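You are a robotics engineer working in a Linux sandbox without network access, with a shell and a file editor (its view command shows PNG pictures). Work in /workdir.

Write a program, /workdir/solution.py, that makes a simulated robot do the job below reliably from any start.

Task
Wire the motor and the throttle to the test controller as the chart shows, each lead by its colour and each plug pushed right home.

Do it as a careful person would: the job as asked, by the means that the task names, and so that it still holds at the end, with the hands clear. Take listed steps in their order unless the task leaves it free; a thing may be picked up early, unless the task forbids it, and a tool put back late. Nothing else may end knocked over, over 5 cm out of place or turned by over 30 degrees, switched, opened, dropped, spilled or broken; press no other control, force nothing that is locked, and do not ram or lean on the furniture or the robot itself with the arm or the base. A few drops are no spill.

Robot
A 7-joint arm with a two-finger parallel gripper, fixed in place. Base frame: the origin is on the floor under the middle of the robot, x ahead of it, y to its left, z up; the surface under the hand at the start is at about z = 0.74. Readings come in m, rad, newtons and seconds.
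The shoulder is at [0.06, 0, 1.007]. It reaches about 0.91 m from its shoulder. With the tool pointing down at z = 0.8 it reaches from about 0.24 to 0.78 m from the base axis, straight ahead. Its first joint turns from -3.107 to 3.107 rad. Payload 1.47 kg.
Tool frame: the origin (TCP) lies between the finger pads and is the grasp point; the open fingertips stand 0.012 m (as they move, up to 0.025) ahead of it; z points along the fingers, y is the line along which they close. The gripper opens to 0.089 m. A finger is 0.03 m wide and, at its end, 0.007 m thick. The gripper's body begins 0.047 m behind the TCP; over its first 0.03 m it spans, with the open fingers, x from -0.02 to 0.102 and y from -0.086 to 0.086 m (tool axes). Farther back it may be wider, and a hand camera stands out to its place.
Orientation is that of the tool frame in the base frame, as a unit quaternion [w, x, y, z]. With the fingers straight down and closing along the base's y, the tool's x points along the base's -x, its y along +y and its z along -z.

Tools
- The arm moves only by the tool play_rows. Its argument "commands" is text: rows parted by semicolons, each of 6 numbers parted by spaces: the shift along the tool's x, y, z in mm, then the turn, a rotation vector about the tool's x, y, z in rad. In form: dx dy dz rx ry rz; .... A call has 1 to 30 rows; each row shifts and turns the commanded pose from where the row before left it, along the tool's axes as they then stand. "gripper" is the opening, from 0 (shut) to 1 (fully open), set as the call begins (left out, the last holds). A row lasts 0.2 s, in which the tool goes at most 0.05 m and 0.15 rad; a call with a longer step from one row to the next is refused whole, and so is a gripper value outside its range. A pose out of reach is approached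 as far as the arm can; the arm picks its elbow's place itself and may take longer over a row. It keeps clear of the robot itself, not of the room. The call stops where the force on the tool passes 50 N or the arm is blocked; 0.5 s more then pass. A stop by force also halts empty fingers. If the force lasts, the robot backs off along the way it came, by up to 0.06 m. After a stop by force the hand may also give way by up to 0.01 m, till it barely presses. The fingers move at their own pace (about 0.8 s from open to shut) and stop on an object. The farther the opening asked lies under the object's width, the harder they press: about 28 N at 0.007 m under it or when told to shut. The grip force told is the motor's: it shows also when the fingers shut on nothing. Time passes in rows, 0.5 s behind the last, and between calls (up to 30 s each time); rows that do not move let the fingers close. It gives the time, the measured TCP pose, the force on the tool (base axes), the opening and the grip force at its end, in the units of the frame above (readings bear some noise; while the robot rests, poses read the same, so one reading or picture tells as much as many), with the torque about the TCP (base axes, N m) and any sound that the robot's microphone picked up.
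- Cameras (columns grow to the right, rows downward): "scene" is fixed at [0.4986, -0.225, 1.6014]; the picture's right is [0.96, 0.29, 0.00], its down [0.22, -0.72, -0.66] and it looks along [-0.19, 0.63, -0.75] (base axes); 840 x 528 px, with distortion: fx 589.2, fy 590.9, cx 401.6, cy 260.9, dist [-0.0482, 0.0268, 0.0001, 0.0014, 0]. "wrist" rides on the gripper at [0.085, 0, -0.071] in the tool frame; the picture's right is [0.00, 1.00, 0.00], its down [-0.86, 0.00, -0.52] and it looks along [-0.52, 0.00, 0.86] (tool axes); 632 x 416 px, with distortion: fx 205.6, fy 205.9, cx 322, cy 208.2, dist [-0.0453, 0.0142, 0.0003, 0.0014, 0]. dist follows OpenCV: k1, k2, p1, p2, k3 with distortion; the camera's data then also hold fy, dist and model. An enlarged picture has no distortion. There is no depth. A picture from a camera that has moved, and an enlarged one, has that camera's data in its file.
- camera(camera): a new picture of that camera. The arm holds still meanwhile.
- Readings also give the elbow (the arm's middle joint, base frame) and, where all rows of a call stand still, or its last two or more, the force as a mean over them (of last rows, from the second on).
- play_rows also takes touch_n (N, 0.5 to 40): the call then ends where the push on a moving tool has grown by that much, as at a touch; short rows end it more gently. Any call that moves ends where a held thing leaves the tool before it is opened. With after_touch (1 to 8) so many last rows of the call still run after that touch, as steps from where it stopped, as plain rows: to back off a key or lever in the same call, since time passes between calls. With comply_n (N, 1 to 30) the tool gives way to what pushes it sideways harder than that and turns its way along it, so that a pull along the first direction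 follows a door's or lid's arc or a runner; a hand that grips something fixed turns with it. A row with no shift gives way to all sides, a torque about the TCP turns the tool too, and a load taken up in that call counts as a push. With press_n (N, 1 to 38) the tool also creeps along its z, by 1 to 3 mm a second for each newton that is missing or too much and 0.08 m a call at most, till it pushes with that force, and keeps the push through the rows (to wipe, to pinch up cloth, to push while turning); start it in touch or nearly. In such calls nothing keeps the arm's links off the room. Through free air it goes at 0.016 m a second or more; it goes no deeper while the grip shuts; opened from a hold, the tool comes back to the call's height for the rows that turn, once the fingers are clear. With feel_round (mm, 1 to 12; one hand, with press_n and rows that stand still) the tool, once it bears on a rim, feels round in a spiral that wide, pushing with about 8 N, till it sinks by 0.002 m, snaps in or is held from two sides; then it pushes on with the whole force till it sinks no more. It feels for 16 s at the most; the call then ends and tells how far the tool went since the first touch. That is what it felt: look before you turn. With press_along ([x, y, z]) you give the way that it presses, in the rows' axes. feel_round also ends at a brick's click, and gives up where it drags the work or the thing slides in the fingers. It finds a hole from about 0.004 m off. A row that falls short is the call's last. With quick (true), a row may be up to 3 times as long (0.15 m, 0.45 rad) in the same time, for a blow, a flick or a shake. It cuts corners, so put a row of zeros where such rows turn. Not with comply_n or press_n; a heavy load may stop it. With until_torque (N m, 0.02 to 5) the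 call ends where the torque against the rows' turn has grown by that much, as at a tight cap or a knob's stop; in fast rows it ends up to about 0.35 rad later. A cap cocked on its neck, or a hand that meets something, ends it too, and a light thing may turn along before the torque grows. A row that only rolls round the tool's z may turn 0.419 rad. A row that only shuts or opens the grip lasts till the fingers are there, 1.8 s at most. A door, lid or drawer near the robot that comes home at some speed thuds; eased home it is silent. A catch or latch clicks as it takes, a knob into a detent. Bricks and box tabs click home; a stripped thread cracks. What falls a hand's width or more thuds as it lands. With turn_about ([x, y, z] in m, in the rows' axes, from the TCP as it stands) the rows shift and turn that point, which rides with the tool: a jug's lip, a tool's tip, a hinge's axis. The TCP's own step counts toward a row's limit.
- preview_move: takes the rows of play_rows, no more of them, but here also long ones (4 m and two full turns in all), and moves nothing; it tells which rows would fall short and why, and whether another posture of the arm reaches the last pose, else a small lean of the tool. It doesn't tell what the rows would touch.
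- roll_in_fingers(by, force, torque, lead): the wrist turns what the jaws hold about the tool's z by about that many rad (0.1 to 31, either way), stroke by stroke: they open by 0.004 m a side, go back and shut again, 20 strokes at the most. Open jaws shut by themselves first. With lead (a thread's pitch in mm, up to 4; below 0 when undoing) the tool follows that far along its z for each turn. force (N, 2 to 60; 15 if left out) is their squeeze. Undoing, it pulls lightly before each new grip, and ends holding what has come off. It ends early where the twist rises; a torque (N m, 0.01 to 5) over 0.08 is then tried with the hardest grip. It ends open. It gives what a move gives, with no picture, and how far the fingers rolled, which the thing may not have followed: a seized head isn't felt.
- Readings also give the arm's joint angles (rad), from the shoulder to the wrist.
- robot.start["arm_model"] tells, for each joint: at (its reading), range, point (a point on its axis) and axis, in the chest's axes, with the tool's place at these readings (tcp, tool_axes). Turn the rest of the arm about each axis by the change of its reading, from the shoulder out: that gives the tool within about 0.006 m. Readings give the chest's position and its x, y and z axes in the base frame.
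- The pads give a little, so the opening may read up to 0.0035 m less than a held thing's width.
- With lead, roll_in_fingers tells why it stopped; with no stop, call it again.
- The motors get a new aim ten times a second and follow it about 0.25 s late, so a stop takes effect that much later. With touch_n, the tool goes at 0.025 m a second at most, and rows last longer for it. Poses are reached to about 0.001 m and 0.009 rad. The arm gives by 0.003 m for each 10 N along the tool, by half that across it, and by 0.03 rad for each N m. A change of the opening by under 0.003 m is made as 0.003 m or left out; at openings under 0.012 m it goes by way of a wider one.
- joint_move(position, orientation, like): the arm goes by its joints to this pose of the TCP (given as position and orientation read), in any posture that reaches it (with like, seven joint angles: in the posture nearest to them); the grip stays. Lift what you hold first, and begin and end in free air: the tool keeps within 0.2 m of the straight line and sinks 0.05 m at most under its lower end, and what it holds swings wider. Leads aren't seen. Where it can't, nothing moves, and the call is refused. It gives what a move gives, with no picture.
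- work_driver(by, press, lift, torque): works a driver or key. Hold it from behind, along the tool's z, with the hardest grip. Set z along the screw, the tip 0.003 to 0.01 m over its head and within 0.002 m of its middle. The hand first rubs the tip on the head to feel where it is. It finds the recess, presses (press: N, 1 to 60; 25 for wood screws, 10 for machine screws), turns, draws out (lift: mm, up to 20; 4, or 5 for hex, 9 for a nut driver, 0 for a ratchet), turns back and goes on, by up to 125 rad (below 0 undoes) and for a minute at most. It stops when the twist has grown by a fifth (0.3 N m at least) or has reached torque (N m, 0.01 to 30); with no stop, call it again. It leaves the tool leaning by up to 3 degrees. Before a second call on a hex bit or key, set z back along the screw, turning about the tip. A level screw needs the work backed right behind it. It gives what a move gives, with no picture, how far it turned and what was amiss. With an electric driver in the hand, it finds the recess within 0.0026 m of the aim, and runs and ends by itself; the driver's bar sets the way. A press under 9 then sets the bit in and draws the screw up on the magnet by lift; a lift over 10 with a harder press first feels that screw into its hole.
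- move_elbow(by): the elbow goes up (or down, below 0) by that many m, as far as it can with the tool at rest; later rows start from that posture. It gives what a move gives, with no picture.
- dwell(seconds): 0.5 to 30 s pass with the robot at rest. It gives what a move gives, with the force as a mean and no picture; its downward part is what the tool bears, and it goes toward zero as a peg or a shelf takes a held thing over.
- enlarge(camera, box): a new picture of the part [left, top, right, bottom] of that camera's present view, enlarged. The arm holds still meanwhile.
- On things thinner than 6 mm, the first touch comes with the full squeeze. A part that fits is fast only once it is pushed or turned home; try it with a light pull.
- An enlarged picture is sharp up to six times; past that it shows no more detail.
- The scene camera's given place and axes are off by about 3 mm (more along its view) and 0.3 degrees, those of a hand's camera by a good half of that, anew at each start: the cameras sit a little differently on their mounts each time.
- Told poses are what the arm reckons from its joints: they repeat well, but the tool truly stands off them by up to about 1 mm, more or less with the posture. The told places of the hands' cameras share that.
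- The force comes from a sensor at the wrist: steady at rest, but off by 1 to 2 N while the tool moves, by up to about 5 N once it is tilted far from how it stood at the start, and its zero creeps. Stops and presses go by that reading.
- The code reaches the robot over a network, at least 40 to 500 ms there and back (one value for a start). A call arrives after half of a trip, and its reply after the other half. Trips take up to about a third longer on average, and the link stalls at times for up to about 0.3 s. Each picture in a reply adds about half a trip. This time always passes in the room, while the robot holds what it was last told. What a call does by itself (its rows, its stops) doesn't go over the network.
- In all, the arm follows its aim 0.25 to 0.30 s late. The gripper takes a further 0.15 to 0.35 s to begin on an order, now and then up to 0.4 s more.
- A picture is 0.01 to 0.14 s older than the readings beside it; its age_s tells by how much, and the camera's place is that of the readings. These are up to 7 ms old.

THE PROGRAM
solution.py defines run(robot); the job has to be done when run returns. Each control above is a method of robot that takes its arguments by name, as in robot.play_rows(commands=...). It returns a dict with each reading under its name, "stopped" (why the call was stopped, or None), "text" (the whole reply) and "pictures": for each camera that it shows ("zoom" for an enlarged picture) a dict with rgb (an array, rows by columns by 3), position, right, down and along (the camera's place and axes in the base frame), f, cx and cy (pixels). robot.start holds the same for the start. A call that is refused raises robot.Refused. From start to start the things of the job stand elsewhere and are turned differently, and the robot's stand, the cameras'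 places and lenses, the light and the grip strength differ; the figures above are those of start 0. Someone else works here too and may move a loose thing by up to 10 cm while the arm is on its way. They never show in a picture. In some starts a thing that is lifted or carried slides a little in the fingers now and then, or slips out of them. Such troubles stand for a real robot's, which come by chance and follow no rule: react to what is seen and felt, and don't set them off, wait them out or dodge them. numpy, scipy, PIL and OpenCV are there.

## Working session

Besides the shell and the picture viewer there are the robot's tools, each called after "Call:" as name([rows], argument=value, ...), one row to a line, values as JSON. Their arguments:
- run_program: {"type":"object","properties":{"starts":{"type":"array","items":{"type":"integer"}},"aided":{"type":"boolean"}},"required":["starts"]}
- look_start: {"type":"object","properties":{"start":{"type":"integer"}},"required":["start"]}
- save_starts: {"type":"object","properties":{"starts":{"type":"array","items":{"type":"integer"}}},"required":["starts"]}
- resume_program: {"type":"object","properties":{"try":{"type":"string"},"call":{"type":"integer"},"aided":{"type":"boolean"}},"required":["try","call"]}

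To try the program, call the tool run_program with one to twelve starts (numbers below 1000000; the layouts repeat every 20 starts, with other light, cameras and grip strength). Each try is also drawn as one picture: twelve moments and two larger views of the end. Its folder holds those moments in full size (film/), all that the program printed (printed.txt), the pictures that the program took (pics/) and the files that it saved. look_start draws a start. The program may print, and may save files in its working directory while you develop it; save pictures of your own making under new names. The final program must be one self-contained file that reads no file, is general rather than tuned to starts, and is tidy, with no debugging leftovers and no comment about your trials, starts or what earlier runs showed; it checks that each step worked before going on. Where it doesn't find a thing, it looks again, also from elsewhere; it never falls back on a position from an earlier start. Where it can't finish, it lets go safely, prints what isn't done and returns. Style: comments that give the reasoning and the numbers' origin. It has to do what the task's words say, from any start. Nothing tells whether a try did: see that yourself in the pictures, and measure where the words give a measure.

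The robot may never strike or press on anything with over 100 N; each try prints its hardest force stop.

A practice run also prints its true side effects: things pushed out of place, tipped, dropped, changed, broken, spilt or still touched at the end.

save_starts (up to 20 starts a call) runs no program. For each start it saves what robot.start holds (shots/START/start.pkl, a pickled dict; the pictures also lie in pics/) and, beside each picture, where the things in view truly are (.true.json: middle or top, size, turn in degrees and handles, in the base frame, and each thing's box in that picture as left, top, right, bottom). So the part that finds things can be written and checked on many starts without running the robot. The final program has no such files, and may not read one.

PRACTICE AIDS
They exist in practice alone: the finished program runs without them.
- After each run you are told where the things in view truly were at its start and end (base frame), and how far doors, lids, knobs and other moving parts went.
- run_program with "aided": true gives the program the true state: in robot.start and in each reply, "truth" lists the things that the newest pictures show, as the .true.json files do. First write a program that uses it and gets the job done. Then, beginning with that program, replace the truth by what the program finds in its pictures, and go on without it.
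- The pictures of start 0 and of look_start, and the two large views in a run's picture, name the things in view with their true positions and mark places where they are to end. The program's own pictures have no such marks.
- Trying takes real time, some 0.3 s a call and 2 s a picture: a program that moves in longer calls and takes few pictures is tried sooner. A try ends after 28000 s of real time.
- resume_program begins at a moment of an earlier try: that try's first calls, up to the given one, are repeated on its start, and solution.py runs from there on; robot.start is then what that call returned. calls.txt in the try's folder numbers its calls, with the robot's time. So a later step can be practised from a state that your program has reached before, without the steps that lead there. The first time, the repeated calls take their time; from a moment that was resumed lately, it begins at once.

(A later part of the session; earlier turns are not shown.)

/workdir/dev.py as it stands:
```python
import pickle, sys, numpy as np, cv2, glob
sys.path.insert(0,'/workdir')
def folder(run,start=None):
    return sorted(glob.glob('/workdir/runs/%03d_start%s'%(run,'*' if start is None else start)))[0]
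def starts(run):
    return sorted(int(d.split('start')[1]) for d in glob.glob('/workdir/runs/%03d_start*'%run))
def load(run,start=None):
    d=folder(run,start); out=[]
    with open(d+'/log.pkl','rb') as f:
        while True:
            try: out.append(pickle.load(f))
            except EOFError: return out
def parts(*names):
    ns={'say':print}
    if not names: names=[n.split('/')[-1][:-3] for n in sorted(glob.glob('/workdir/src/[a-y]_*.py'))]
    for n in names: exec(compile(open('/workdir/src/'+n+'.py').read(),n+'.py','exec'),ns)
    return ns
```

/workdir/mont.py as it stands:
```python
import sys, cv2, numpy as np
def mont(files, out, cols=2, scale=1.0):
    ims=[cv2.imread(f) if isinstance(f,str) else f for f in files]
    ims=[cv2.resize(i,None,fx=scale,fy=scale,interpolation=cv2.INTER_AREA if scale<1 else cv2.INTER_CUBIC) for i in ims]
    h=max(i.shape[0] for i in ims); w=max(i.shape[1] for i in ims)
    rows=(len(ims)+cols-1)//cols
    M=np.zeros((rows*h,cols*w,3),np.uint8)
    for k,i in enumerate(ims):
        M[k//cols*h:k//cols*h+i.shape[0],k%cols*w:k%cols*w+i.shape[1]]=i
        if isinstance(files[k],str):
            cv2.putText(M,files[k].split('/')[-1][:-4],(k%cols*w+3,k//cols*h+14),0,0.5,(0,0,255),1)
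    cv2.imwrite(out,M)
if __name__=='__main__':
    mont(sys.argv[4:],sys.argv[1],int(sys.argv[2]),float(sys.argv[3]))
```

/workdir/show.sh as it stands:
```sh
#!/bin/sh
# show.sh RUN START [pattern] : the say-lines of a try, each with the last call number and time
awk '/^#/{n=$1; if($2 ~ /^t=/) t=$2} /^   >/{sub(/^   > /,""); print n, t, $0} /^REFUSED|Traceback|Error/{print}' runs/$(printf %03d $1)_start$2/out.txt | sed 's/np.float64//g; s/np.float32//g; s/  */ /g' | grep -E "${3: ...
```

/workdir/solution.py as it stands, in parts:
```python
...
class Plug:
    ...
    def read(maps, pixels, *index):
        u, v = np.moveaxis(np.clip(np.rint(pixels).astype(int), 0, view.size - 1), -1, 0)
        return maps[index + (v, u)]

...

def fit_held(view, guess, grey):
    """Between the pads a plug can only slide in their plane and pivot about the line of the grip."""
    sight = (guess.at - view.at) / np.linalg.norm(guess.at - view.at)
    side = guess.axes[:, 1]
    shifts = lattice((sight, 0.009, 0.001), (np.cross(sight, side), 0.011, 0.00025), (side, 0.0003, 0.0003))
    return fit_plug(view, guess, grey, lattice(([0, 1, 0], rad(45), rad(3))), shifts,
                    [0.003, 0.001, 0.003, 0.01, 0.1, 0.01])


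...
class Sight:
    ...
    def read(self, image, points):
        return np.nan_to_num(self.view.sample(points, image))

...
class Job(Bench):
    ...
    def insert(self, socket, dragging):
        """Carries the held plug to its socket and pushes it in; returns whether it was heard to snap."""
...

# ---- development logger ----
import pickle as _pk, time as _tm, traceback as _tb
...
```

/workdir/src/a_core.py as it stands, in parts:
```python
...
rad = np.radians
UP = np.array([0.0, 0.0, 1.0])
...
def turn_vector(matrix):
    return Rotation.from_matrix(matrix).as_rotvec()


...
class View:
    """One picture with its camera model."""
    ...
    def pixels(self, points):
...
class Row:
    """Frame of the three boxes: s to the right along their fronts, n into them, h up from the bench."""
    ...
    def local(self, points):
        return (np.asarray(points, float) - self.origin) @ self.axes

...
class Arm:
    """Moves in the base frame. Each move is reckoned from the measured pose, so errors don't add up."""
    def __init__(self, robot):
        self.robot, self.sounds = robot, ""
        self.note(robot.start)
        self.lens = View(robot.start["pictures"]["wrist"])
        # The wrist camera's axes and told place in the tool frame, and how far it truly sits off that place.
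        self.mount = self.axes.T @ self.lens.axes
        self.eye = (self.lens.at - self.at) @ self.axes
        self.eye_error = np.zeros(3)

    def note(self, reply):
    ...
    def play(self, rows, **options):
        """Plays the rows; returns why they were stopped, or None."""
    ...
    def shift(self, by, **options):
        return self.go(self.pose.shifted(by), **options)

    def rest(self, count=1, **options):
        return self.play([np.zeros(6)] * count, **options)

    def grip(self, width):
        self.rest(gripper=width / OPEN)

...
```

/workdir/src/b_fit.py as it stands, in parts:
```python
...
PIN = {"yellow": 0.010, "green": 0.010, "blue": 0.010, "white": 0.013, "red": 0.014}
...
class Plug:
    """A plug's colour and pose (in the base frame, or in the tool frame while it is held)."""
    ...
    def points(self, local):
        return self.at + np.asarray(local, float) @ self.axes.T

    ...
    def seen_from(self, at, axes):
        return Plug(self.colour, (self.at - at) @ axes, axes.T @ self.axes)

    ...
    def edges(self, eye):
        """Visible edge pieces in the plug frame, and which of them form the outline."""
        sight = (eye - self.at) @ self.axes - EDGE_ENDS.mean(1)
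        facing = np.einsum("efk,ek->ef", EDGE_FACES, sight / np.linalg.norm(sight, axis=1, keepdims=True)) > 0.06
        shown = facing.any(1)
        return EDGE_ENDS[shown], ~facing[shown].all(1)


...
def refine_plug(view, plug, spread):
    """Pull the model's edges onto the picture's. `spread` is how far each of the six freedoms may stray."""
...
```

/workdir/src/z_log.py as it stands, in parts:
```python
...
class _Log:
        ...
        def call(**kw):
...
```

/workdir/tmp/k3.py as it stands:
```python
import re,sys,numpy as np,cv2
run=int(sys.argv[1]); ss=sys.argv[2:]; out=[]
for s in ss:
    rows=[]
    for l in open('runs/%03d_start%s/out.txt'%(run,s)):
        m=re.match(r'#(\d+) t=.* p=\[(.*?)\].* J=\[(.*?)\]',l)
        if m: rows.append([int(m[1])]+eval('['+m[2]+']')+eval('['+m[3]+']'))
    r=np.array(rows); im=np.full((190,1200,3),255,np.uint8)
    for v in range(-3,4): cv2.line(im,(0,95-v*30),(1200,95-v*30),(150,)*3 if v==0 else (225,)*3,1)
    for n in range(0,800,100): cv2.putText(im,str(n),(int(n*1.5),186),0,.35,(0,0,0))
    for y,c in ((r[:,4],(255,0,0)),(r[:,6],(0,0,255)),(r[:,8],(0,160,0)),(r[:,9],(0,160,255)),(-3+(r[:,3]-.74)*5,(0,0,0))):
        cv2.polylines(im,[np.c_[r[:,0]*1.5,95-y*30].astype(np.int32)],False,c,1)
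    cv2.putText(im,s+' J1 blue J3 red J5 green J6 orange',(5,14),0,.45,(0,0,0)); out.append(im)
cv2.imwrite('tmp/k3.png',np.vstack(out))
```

```bash
cd /workdir && P=runs/008_start2/pics; ls $P | grep png | awk -F_ '$1>=130 && $1<=225' | tr '\n' ' '; python3 mont.py tmp/m.png 3 0.8 $P/140_zoom.png $P/192_zoom.png $P/199_zoom.png $P/215_zoom.png runs/008_start2/film/05_354s.png runs/008_start2/film/06_492s.png
```

```text
130_zoom.png 133_zoom.png 143_zoom.png 145_zoom.png 154_zoom.png 158_zoom.png 161_zoom.png 164_zoom.png 168_zoom.png 171_zoom.png 185_zoom.png 189_zoom.png 192_zoom.png 195_zoom.png 199_zoom.png 215_zoom.png 218_zoom.png 222_zoom.png 225_zoom.png [ WARN:0@0.008] global loadsave.cpp:275 findDecoder imread_('runs/008_start2/pics/140_zoom.png'): can't open/read file: check file path/integrity
Traceback (most recent call last):
  File "/workdir/mont.py", line 14, in <module>
    mont(sys.argv[4:],sys.argv[1],int(sys.argv[2]),float(sys.argv[3]))
    ~~~~^^^^^^^^^^^^^^^^^^^^^^^^^^^^^^^^^^^^^^^^^^^^^^^^^^^^^^^^^^^^^^
  File "/workdir/mont.py", line 4, in mont
    ims=[cv2.resize(i,None,fx=scale,fy=scale,interpolation=cv2.INTER_AREA if scale<1 else cv2.INTER_CUBIC) for i in ims]
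         ~~~~~~~~~~^^^^^^^^^^^^^^^^^^^^^^^^^^^^^^^^^^^^^^^^^^^^^^^^^^^^^^^^^^^^^^^^^^^^^^^^^^^^^^^^^^^^^^^
cv2.error: OpenCV(4.12.0) /io/opencv/modules/imgproc/src/resize.cpp:4208: error: (-215:Assertion failed) !ssize.empty() in function 'resize'
```

```bash
cd /workdir && cat > pic.py <<'E'
# pic.py RUN START COLS SCALE call... : the first picture at or after each call number, in tmp/m.png
import sys; from dev import *
run,start,cols,scale=int(sys.argv[1]),int(sys.argv[2]),int(sys.argv[3]),float(sys.argv[4])
L=[e for e in load(run,start) if isinstance(e[2],dict)]; ims=[]
for c in sys.argv[5:]:
    c=int(c)
    while not L[c][2].get('pictures'): c+=1
    p=list(L[c][2]['pictures'].values())[0]; im=np.array(p['rgb'])[...,::-1]
    im=cv2.resize(im,(int(632*scale),int(416*scale)),interpolation=cv2.INTER_AREA)
    cv2.putText(im,'#%d'%c,(4,16),0,.55,(0,255,255),2); ims.append(im)
while len(ims)%cols: ims.append(ims[0]*0)
cv2.imwrite('tmp/m.png',np.vstack([np.hstack(ims[i:i+cols]) for i in range(0,len(ims),cols)]))
E
python3 pic.py 8 2 3 0.8 137 165 183 189 195 206
```

```text
(no output)
```

View /workdir/tmp/m.png

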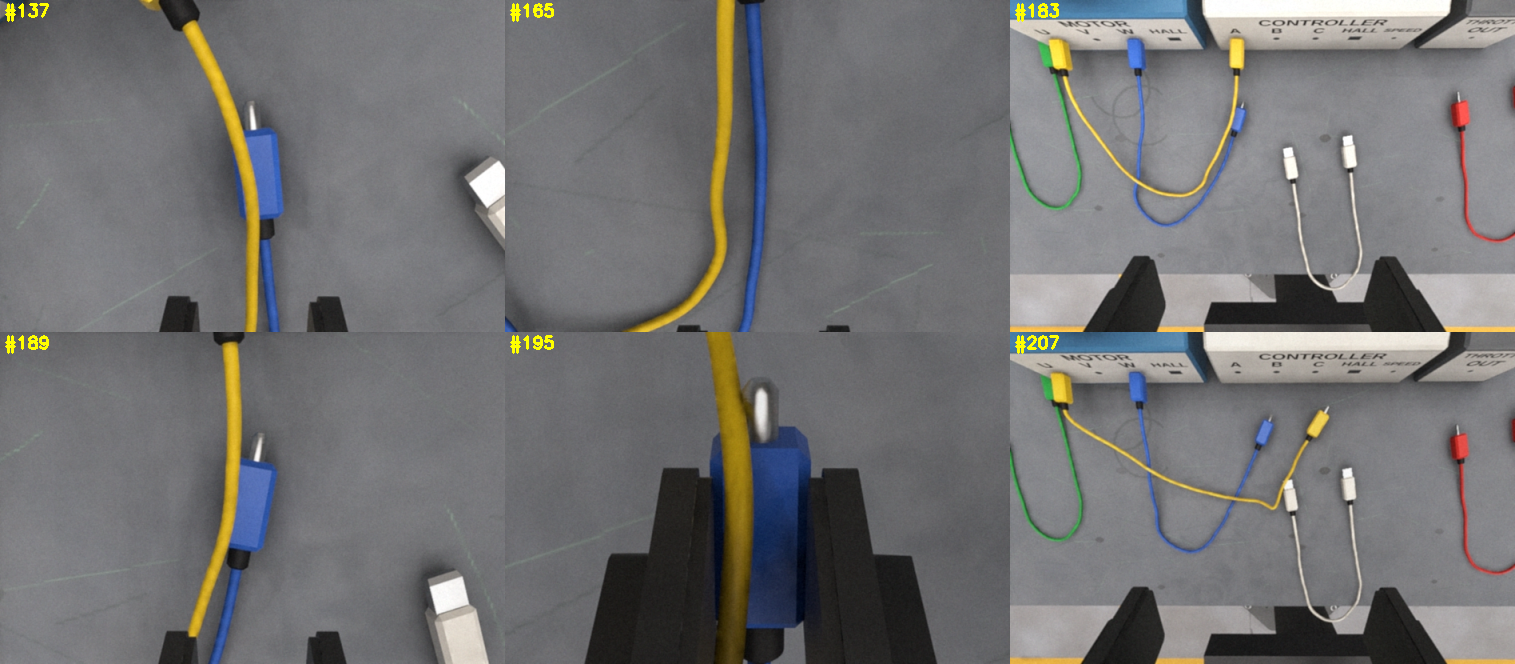

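```bash
cd /workdir && ./show.sh 8 19 . 150 | grep -v -E "survey|lying|width" | awk '!/didn.t get/ || n++<2' | head -75
```

```text
#5 t=5.7 camera [ 2.37 -3.51 -0.12] [3.38420128e-05 5.24218766e-05]
#23 t=23.3 row 9.809903133646785 [0.5610966 0.44552089 0.73995874] 45.00771698406734 15 6.57383551662816e-05
#32 t=35.9 next yellow A [-0.08 -0.137 0.007] 9 None False
#43 t=52.3 held [-0.2 -0. -1.8] [-0.1 0.8 -0.4] 0.7 1.0
#45 t=58.6 held [0. 0.2 0.2] [-0.1 -0.3 0.3] 0.71 1.0
#50 t=67.8 touch gap 6.3 
#51 t=75.2 pressed 26 gap 0.1 snap [-0.3 -0.4 -0.5]
#56 t=80.8 seated A [ 0.4 -0.2 0.6] 0.88 1.0
#80 t=116.6 next yellow U [-0.156 -0.159 0.007] 6 None False
#89 t=132.8 held [-0.1 0.2 -0.5] [-0. 0.2 -0.3] 0.7 1.0
#91 t=140.3 held [-0. -0.2 -0. ] [0. 0.1 0.1] 0.78 1.0
#96 t=149.2 touch gap 6.4 
#97 t=159.1 pressed 26 gap 0.1 snap [ 0.4 -0.5 -0.7]
#102 t=164.7 seated U [-0. -0.1 0.5] 0.87 1.0
#111 t=176.6 next blue B [-0.005 -0.082 0.007] -21 None False
#120 t=191.3 held [-0. 0.3 -1.2] [-0.1 0.1 -0.1] 0.7 1.0
#122 t=195.1 held [-0.4 -0.4 0.2] [-0.1 -0.1 -0.1] 0.72 1.0
#125 t=201.1 touch gap 9.0 
#126 t=218.3 pressed 26 gap 4.6 [-0.3 -8.9 3.1]
#127 t=220.5 pressed 38 gap -1.5 snap [ -2.1 -35.4 12.2]
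#136 t=230.1 seated B [0.3 0.2 0.2] 0.91 1.0
#145 t=242.9 next blue W [-0.08 -0.051 0.007] -24 None False
#156 t=259.0 held [ 0.1 -0.1 -0.6] [ 0. 0. -0.3] 0.7 1.0
#158 t=264.6 held [-0.1 0.5 0.3] [-0. -0.1 -0.1] 0.72 1.0
#163 t=272.8 touch gap 8.6 
#164 t=290.0 pressed 26 gap 4.0 [ 0.1 -6.4 8.1]
#165 t=292.4 pressed 38 gap -1.9 [ 2.6 -38.8 16.1]
#174 t=302.0 seated W [-5. -0.3 -0.5] 0.84 1.0
#182 t=313.9 pressed 38 gap None [ 1.9 -35.7 1. ]
#192 t=323.8 seated W [-7. -0. -0.1] 0.41 1.0
#192 t=323.8 TROUBLE the blue plug isn't home in W
#201 t=336.3 next blue W [-0.132 -0.02 0.007] -9 None False
#204 t=342.8 drag blue [-0.145 -0.071 0.002] [ 0.005 -0.04 0. ] 0.96 0.004000000000000014
#224 t=371.9 next blue W [-0.145 -0.056 0.007] 9 None False
#234 t=388.3 held [-0.1 0.2 -0.3] [-0.1 0.3 -0.3] 0.78 1.0
#236 t=391.7 held [ 0.1 -0.1 0. ] [-0.1 0.2 0.1] 0.75 1.0
#241 t=399.9 touch gap 8.5 
#242 t=407.4 pressed 26 gap 3.3 [-0.4 1.1 -0.1]
#243 t=409.9 pressed 38 gap -1.5 snap [-0. -4.2 3.1]
#248 t=415.8 seated W [-0.7 0.2 0.7] 0.93 1.0
#257 t=427.9 next white motor HALL [ 0.076 -0.05 0.007] -33 None False
#268 t=444.5 held [ 0.2 0.3 -0.4] [ 0.1 0.1 -0.2] 0.67 0.98
#270 t=454.7 held [-0.6 -0.1 0.1] [-0.2 0.2 -0.1] 0.65 1.0
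#275 t=463.1 touch gap 10.0 
#276 t=466.2 pressed 26 gap 2.2 [-0.4 0.3 0.4]
#277 t=467.0 pressed 38 gap 2.3 [-0.1 -0.3 0.4]
#282 t=472.7 seated motor HALL [-2.6 -0.6 0.9] 0.93 1.0
#290 t=484.6 pressed 38 gap None [ 6.3 -37. 6.8]
#300 t=493.8 seated motor HALL [-2.5 -0.6 0.3] 0.93 1.0
#308 t=505.6 pressed 38 gap None [ 6.6 -38.1 9.8]
#319 t=516.2 seated motor HALL [-1.8 -0. 0.2] 0.93 1.0
#319 t=516.2 TROUBLE the white plug isn't home in motor HALL
#321 t=519.2 TROUBLE the hand didn't get where it was sent (None)
#323 t=520.8 TROUBLE the hand didn't get where it was sent (None)
```

```bash
cd /workdir && cat > tmp/e4.py <<'E'

def run(robot):
    st=dict(robot.start); st['pictures']=robot.camera(camera='wrist')['pictures']
    class Rb:
        start=st
        def __getattr__(s,n): return getattr(robot,n)
    arm=Arm(Rb()); row=Row(arm.at,rad(45)); np.set_printoptions(precision=1,suppress=True)
    arm.rest(); zero=arm.force; R0=arm.axes
    def show(tag): print(tag,row.local(arm.at)*1000,(arm.force-zero)@row.axes,(turn_vector(arm.axes@R0.T)@row.axes*1000).round(0),arm.width,arm.sounds)
    arm.shift(row.normal*0.012,step=0.001,touch_n=4); show('touch')
    G=0.00045; top=0
    for k in range(22):
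        f=(arm.force-zero)@row.axes
        want=min(-f[1]+6,42)
        arm.play([np.r_[row.axes@(f+[0,want,0])*G@arm.axes*1000,0,0,0]]); show(k)
        top+= want==42 or 'snap' in arm.sounds
        if top>=3: break
    for k in range(5):
        f=(arm.force-zero)
        if np.linalg.norm(f)<3: break
        arm.play([np.r_[f*G@arm.axes*1000,0,0,0]]); show('relax')
    arm.grip(0.027); arm.shift(UP*0.04)
    print(arm.joints)
    for by in (-0.1,0.3):
        p=arm.at; o=robot.move_elbow(by=by); arm.note(o); print('elbow',by,o['time_s'],o['elbow'],o['joint angles'],(arm.at-p)*1000,o['text'][-150:].split('\n')[-1])
E
cat src/a_core.py tmp/e4.py src/z_log.py > solution.py; sed -n '/^#16[0-3] /p;/^#27[2-5] /p' runs/008_start19/out.txt | cut -c1-100
```

```text
#160 t=269.0 {'commands': '2 rows'} p=[0.4301, 0.5187, 0.8036] F=[0.2, 0.3, 0.0] T=[-0.04, 0.02, 0.0
#161 t=270.0 {'commands': '2 rows'} p=[0.43, 0.519, 0.8037] F=[0.3, 0.3, -0.2] T=[-0.04, 0.03, 0.0] 
#162 t=271.0 {'commands': '2 rows'} p=[0.43, 0.519, 0.8024] F=[0.4, 0.3, -0.1] T=[-0.03, 0.05, 0.01]
#163 t=272.8 {'commands': '12 rows', 'touch_n': 4} p=[0.4329, 0.5221, 0.8036] F=[0.3, 0.8, 0.6] T=[-
#272 t=459.0 {'commands': '2 rows'} p=[0.4596, 0.4864, 0.8029] F=[0.0, 0.4, 0.1] T=[-0.06, -0.01, 0.
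#273 t=460.0 {'commands': '2 rows'} p=[0.4606, 0.487, 0.8016] F=[0.3, 0.2, 0.1] T=[-0.04, 0.03, 0.01
#274 t=461.0 {'commands': '2 rows'} p=[0.4591, 0.487, 0.8014] F=[0.5, 0.1, 0.2] T=[-0.03, 0.06, 0.02
#275 t=463.1 {'commands': '16 rows', 'touch_n': 4} p=[0.4645, 0.4909, 0.8027] F=[0.4, 0.9, 0.5] T=[0
```

Call:
resume_program(try="008_start0", call=83)

```text
start 0: the program ran to its end; ended at 155 s after 19 calls; force stops 0; side effects: none; picture: runs/009_start0/film.png
truly, at the start (base frame, m): yellow lead middle [0.158, 0.416, 0.743]; yellow plug middle [0.151, 0.54, 0.747], turned -16.0 degrees; yellow plug middle [0.228, 0.518, 0.747], turned -16.0 degrees; green lead middle [0.08, 0.54, 0.743]; green plug middle [0.106, 0.66, 0.747], turned -31.0 degrees; green plug middle [0.175, 0.619, 0.747], turned -31.0 degrees; blue lead middle [0.259, 0.378, 0.746]; blue plug middle [0.327, 0.479, 0.747], turned -55.0 degrees; blue plug middle [0.373, 0.414, 0.747], turned -55.0 degrees; white lead middle [0.279, 0.252, 0.743]; white plug middle [0.324, 0.369, 0.747], turned -40.0 degrees; white plug middle [0.386, 0.317, 0.747], turned -40.0 degrees; red lead middle [0.445, 0.135, 0.743]; red plug middle [0.514, 0.24, 0.747], turned -52.0 degrees; red plug middle [0.564, 0.177, 0.747], turned -52.0 degrees
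truly, at the end (base frame, m): yellow lead middle [0.169, 0.522, 0.76]; yellow plug middle [0.173, 0.669, 0.78], turned -45.0 degrees; yellow plug middle [0.316, 0.526, 0.78], turned -45.0 degrees; green lead middle [0.08, 0.54, 0.743]; green plug middle [0.106, 0.66, 0.747], turned -31.0 degrees; green plug middle [0.175, 0.619, 0.747], turned -31.0 degrees; blue lead middle [0.259, 0.378, 0.746]; blue plug middle [0.327, 0.479, 0.747], turned -55.0 degrees; blue plug middle [0.373, 0.414, 0.747], turned -55.0 degrees; white lead middle [0.279, 0.252, 0.743]; white plug middle [0.324, 0.369, 0.747], turned -40.0 degrees; white plug middle [0.386, 0.317, 0.747], turned -40.0 degrees; red lead middle [0.445, 0.135, 0.743]; red plug middle [0.514, 0.24, 0.747], turned -52.0 degrees; red plug middle [0.564, 0.177, 0.747], turned -52.0 degrees; wiring chart middle [0.583, 0.694, 0.928], turned -48.0 degrees
touch [-0.5  6.2  0.6] [-0.1  0.3 -0.1] [-4. -4. -5.] 0.0148 
0 [-0.6  6.3  0.7] [ 1.8 -4.9  1.9] [-7. -7. -6.] 0.0148 
1 [-0.5  7.   0.8] [ 1.1 -7.1  1.3] [-12.  -8.  -2.] 0.0148 
2 [-0.6  8.3  0.9] [ 1.4 -9.8  1.6] [-17. -10.  -1.] 0.0148 
3 [-0.6  8.8  1. ] [  1.6 -12.7   2.5] [-19.  -9.  -1.] 0.0148 
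4 [-0.4  9.5  1.3] [  1.7 -15.7   2. ] [-26.  -9.   1.] 0.0148 
5 [-0.3 12.9  0.8] [ -0.8 -12.5  -0.6] [-17.  -9.   1.] 0.0148 snap
6 [-0.7 13.7  0.8] [  1.3 -16.8   1.2] [-16. -11.   1.] 0.0148 snap
7 [-0.8 13.8  0.9] [  2.6 -20.9   1.7] [-21. -13.  -1.] 0.0148 snap
relax [-0.2 13.5  0.6] [-6.9 -0.5 -6.7] [-7. -1.  6.] 0.0148 snap
relax [-0.6 13.4  0.5] [-2.1 -3.6 -2.2] [-5. -7. -1.] 0.0148 snap
relax [-0.6 13.4  0.5] [-1.2 -3.2 -1.1] [-2. -5. -4.] 0.0148 snap
relax [-0.6 13.4  0.4] [-1.3 -2.2 -1.4] [-2. -5. -4.] 0.0148 snap
[ 1.7  0.6 -0.3  1.6 -0.1  0.6  0.8]
elbow -0.1 153.1 [0.2498, 0.2051, 1.1098] [0.641, 1.169, 1.333, 1.513, -1.496, 1.286, 1.37] [ 0.5 -0.5 -0.5] chest axes: [[1.0, -0.0001, 0.0], [0.0001, 1.0, 0.0], [0.0, 0.0, 1.0]]
elbow 0.3 154.8 [0.1291, 0.2099, 1.2071] [1.164, 0.668, 0.375, 1.574, -0.667, 0.752, 1.107] [-0.8  0.6  0.5] chest axes: [[1.0, 0.0, 0.0], [0.0, 1.0, 0.0], [0.0, 0.0, 1.0]]
```

Call:
resume_program(try="008_start19", call=274)

```text
start 19: the program ran to its end; ended at 479 s after 19 calls; force stops 1, the hardest at 59 N; side effects: none; picture: runs/010_start19/film.png
truly, at the start (base frame, m): yellow lead middle [0.307, 0.326, 0.743]; yellow plug middle [0.338, 0.443, 0.747], turned -34.0 degrees; yellow plug middle [0.406, 0.404, 0.747], turned -36.0 degrees; green lead middle [0.274, 0.562, 0.743]; green plug middle [0.26, 0.685, 0.747], turned -12.0 degrees; green plug middle [0.338, 0.668, 0.747], turned -12.0 degrees; blue lead middle [0.375, 0.38, 0.743]; blue plug middle [0.467, 0.465, 0.747], turned -62.0 degrees; blue plug middle [0.498, 0.39, 0.747], turned -63.0 degrees; white lead middle [0.473, 0.288, 0.743]; white plug middle [0.578, 0.356, 0.747], turned -76.0 degrees; white plug middle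 [0.598, 0.279, 0.747], turned -76.0 degrees; red lead middle [0.835, 0.145, 0.743]; red plug middle [0.808, 0.268, 0.747], turned -6.0 degrees; red plug middle [0.888, 0.26, 0.747], turned -6.0 degrees
truly, at the end (base frame, m): yellow lead middle [0.38, 0.452, 0.76]; yellow plug middle [0.385, 0.598, 0.78], turned -44.0 degrees; yellow plug middle [0.528, 0.455, 0.78], turned -46.0 degrees; green lead middle [0.274, 0.562, 0.743]; green plug middle [0.26, 0.685, 0.747], turned -12.0 degrees; green plug middle [0.338, 0.668, 0.747], turned -12.0 degrees; blue lead middle [0.426, 0.4, 0.76]; blue plug middle [0.446, 0.536, 0.781], turned -45.0 degrees; blue plug middle [0.56, 0.424, 0.78], turned -45.0 degrees; white lead middle [0.446, 0.35, 0.752]; white plug middle [0.48, 0.507, 0.78], turned -45.0 degrees; white plug middle [0.598, 0.28, 0.747], turned -92.0 degrees; red lead middle [0.835, 0.145, 0.743]; red plug middle [0.808, 0.268, 0.747], turned -6.0 degrees; red plug middle [0.888, 0.26, 0.747], turned -6.0 degrees
touch [0.4 5.3 1.5] [ 0.4 -0.1  0.3] [ 4. -6. -0.] 0.0149 
0 [1.  6.5 1.4] [ 1.8 -4.6  2.4] [  3. -10.  -1.] 0.0149 
1 [0.8 8.2 1.5] [ 1.2 -6.6  2.1] [-1. -8. -1.] 0.0149 
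2 [ 0.8 10.3  1.7] [ 0.1 -7.1  0.8] [-4. -9. -2.] 0.0149 
3 [ 0.9 11.7  1.6] [  1.2 -11.5   0.9] [-10.  -9.   0.] 0.0149 
4 [ 1.1 12.9  1.9] [  0.6 -13.5   1.3] [-12.  -9.   2.] 0.0149 
5 [ 0.9 15.5  1.9] [  0.5 -12.7   0.8] [-12.  -9.   2.] 0.0149 snap
6 [ 1.  16.8  1.9] [  1.2 -18.5   0.4] [-15. -10.   2.] 0.0149 snap
7 [ 0.9 16.9  2. ] [  1.8 -26.5   1.7] [-21. -13.  -1.] 0.0151 snap
relax [ 1.3 16.6  1.3] [-5.  10.1 -7.6] [ 2. -2.  5.] 0.0149 snap
relax [ 1.1 16.7  1.4] [ 0.1 -7.2  0.3] [-3. -8.  1.] 0.0149 snap
relax [ 1.1 16.5  1.3] [-2.   2.4 -2.5] [ 2. -6.  2.] 0.0149 snap
relax [ 1.  16.5  1.2] [-0.5 -0.2 -0.3] [ 2. -7. -0.] 0.0149 snap
[ 3.  -1.4 -1.6  1.7 -1.6  1.3  0.9]
elbow -0.1 477.2 [0.3561, 0.025, 0.9931] [3.051, -1.653, -1.382, 1.724, -1.883, 1.527, 0.808] [-0.5  0.3  0.5] stops so far: 1, the hardest at 59 N
elbow 0.3 478.5 [0.336, 0.0291, 1.115] [3.06, -1.154, -1.789, 1.714, -1.445, 1.065, 0.846] [ 0.7 -0.2  0.4] stops so far: 1, the hardest at 59 N
```

```bash
cd /workdir
grep -h "held" runs/008_start{5,11}/out.txt | awk '{gsub(/[][]/," "); if ($7>4 || $7<-4) print}'; ./show.sh 8 5 held | awk '{s=$0; gsub(/[][]/," "); if ($8>4 || $8<-4) print s}';  ./show.sh 8 11 held; python3 pic.py 8 2 3 0.8 276 301 512 536 453 610
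```

```text
   > held   0.5  0.2 -1.    -0.1 12.3  0.2  0.62 1.0
   > held  -0.7 -0.7 -1.2     0.  -12.3  -0.4  0.65 1.0
   > held  1.9 0.3 7.4     0.2 -29.6  -1.1  0.49 1.0
#175 t=370.3 held [ 0.5 0.2 -1. ] [-0.1 12.3 0.2] 0.62 1.0
#178 t=392.1 held [-0.7 -0.7 -1.2] [ 0. -12.3 -0.4] 0.65 1.0
#209 t=455.6 held [1.9 0.3 7.4] [ 0.2 -29.6 -1.1] 0.49 1.0
#43 t=64.9 held [ 0.4 -0.1 -0.8] [0. 0.2 0.1] 0.75 1.0
#45 t=69.3 held [-0.1 0.1 0.5] [-0. 0. -0.] 0.75 1.0
#75 t=123.4 held [ 0.3 -0.2 -1.2] [0.1 0.1 0.1] 0.7 1.0
#77 t=131.0 held [-0.3 0.3 0.2] [ 0.2 -0. -0. ] 0.66 1.0
#136 t=251.7 held [-0.1 0.4 -1.4] [ 0. 0.1 -0. ] 0.68 1.0
#138 t=257.1 held [-0.4 -0.3 0.3] [0.1 0.1 0.1] 0.69 1.0
```

View /workdir/tmp/m.png

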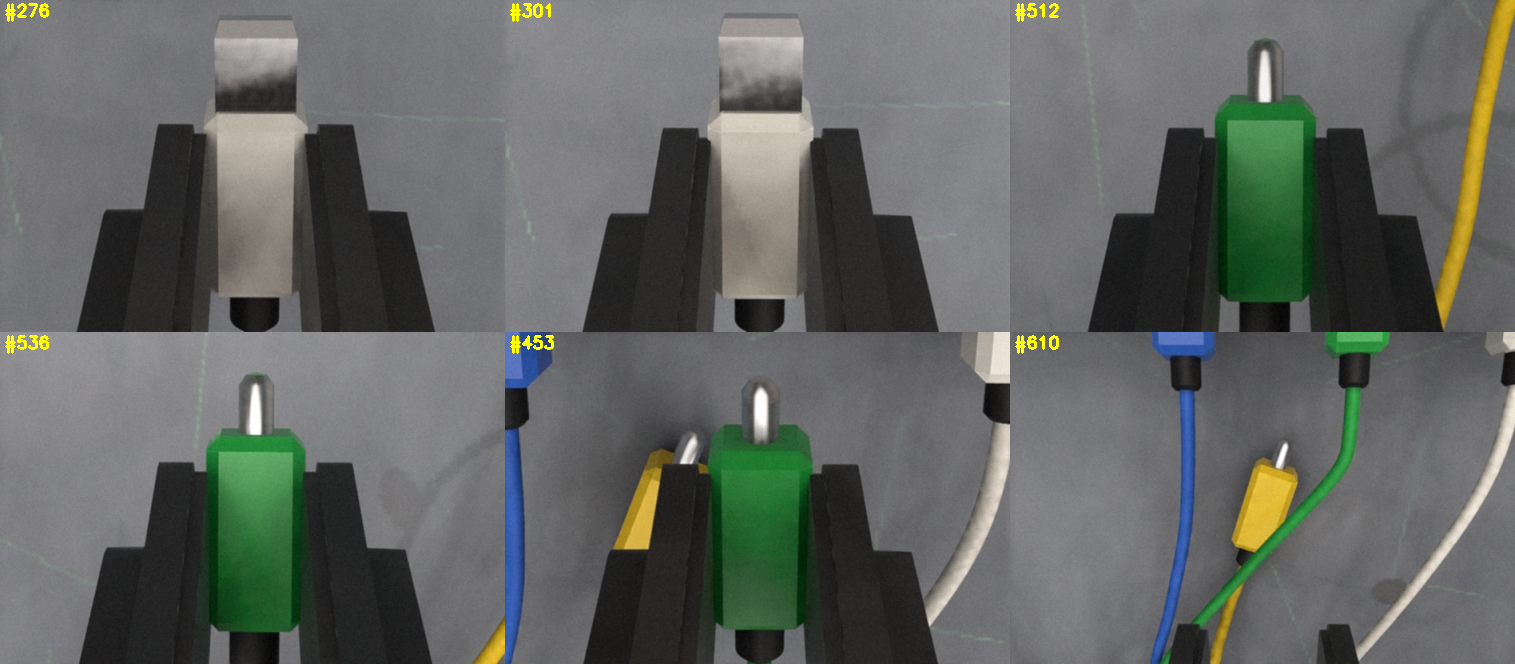

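```bash
cd /workdir && cat > replay.py <<'E'
# replay(run,start,hook): runs the try's own solution.py against its logged replies; hook(ns) may patch it first.
from dev import *
class Refused(Exception): pass
class End(BaseException): pass
def replay(run,start,hook,upto=None):
    L=load(run,start); src=open(folder(run,start)+'/solution.py').read().split('# ---- development logger')[0]
    ns={'say':lambda *a:None,'print':lambda *a:None}; exec(compile(src,'sol','exec'),ns)
    class Rb:
        n=0; k=0
        def __getattr__(s,name):
            def call(**kw):
                s.k+=1
                if s.k>=len(L) or (upto and s.n>=upto): raise End
                nm,kw0,o=L[s.k]; assert nm==name,(s.k,nm,name)
                if isinstance(o,str): raise Refused(o)
                s.n+=1; return o
            return call
    rb=Rb(); rb.start=L[0][2]; rb.Refused=Refused; ns['rb']=rb
    hook(ns)
    try: ns['run'](rb)
    except End: pass
    return ns
def pack(p): return (p.colour,p.at,p.axes,p.support,p.under)
E
cat > tmp/h1.py <<'E'
import sys; sys.path.insert(0,'/workdir')
from replay import *
run=int(sys.argv[1])
for s in map(int,sys.argv[2:]):
    out=[]
    def hook(ns):
        old=ns['fit_held']
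        def f(view,guess,grey):
            r=old(view,guess,grey); out.append((run,s,ns['rb'].n,dict(vars(view)),pack(guess),grey,pack(r))); return r
        ns['fit_held']=f
    replay(run,s,hook); pickle.dump(out,open('tmp/held_%d_%d.pkl'%(run,s),'wb')); print(s,len(out),flush=True)
E
(time python3 tmp/h1.py 8 0 5 11) 2>&1 & (python3 tmp/h1.py 8 2 19); wait
```

```text
0 24
2 25
5 21
19 12
11 6

real	1m47.421s
user	1m43.440s
sys	0m2.766s
```

```bash
cd /workdir && cat > tmp/h2.py <<'E'
import sys; sys.path.insert(0,'/workdir')
from dev import *
import time
ns=parts('a_core','b_fit'); globals().update({k:v for k,v in ns.items() if not k.startswith('__')})
np.set_printoptions(precision=1,suppress=True,linewidth=170)
def items():
    for f in sorted(glob.glob('tmp/held_*.pkl')):
        for run,s,n,v,g,grey,r in pickle.load(open(f,'rb')):
            view=View.__new__(View); view.__dict__.update(v)
            yield run,s,n,view,Plug(*g[:3]),grey,Plug(*r[:3]),r[3]
def rel(p,g):
    c=p.seen_from(g.at,g.axes); return np.r_[c.at*1000,np.degrees(turn_vector(c.axes))]
if __name__=='__main__':
  for run,s,n,view,g,grey,r,sup in items():
    a=refine_plug(view,g,[0.003, 0.001, 0.003, 0.01, 0.1, 0.01])
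    d=rel(a,r)
    if abs(d[4])>2 or abs(d[2])>1 or abs(rel(r,g)[4])>4: print(s,n,g.colour,'logged',rel(r,g),round(sup,2),'from guess',rel(a,g),round(a.support,2))
E
python3 tmp/h2.py
```

```text
2 276 white logged [ -2.6  -0.5  -3.   -0.1 -19.8   0. ] 0.61 from guess [ 0.3 -0.5 -1.6  0.  -3.8 -0. ] 0.45
2 334 white logged [ 0.4 -0.4 -0.6  0.   0.2  0.1] 0.66 from guess [-0.3 -0.4  0.2  0.2  6.5  0.1] 0.55
2 512 green logged [  2.3  -0.1   9.    0.1 -24.7  -0.9] 0.54 from guess [-0.7  0.6 -2.7  0.3  5.6  0.2] 0.52
5 76 yellow logged [ 0.4 -0.  -1.4  0.1  0.2  0.2] 0.77 from guess [ 0.2 -0.   0.2  0.1  4.   0.2] 0.69
5 175 white logged [ 0.5  0.2 -1.  -0.1 12.3  0.2] 0.62 from guess [-0.3  0.2 -2.2 -0.1 -0.2  0.1] 0.61
5 178 white logged [ -0.7  -0.7  -1.2   0.  -12.3  -0.4] 0.65 from guess [-0.2 -0.7 -0.1 -0.2  0.5 -0. ] 0.58
5 209 white logged [  1.9   0.3   7.4   0.2 -29.6  -1.1] 0.49 from guess [ 0.   0.8 -1.4 -0.4  0.4  0.2] 0.53
5 379 green logged [-1.7 -0.4 -0.7 -0.  -0.  -0.1] 0.69 from guess [-0.6 -0.4 -1.1  0.1  4.9 -0.1] 0.5
```

```bash
cd /workdir && cat > tmp/h3.py <<'E'
import sys; sys.path.insert(0,'/workdir/tmp')
from h2 import *
want={(2,336),(2,301),(0,352),(0,185),(2,512),(2,276)}; ims=[]
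for run,s,n,view,g,grey,r,sup in items():
    if (s,n) not in want: continue
    im=cv2.resize(view.rgb[:,166:466,::-1],None,fx=1.6,fy=1.6,interpolation=cv2.INTER_CUBIC)
    def px(p): return ((view.pixels(r.points(p))-[166,0]+.5)*1.6-.5)
    for e in r.edges(view.at)[0]:
        cv2.circle(im,tuple(np.rint(px(e.mean(0))).astype(int)),1,(0,0,255),-1)
    L=0.015+PIN[g.colour]
    if g.colour=='white': ex=[[x,y,z] for x in (.015,L) for y in (-.006,.006) for z in (-.004,.004)]
    else: ex=[[x,y,0] for x in (.015,L) for y in (-.0025,0,.0025)]
    ex+=[[x,y,0] for x in (-.019,-.023) for y in (-.004,.004)]
    for p in ex: cv2.circle(im,tuple(np.rint(px(p)).astype(int)),2,(0,255,255),-1)
    cv2.putText(im,'%d %d'%(s,n),(4,16),0,.5,(0,255,255)); ims.append(im)
cv2.imwrite('tmp/m.png',np.vstack([np.hstack(ims[:3]),np.hstack(ims[3:])]))
E
python3 tmp/h3.py
```

```text
(no output)
```

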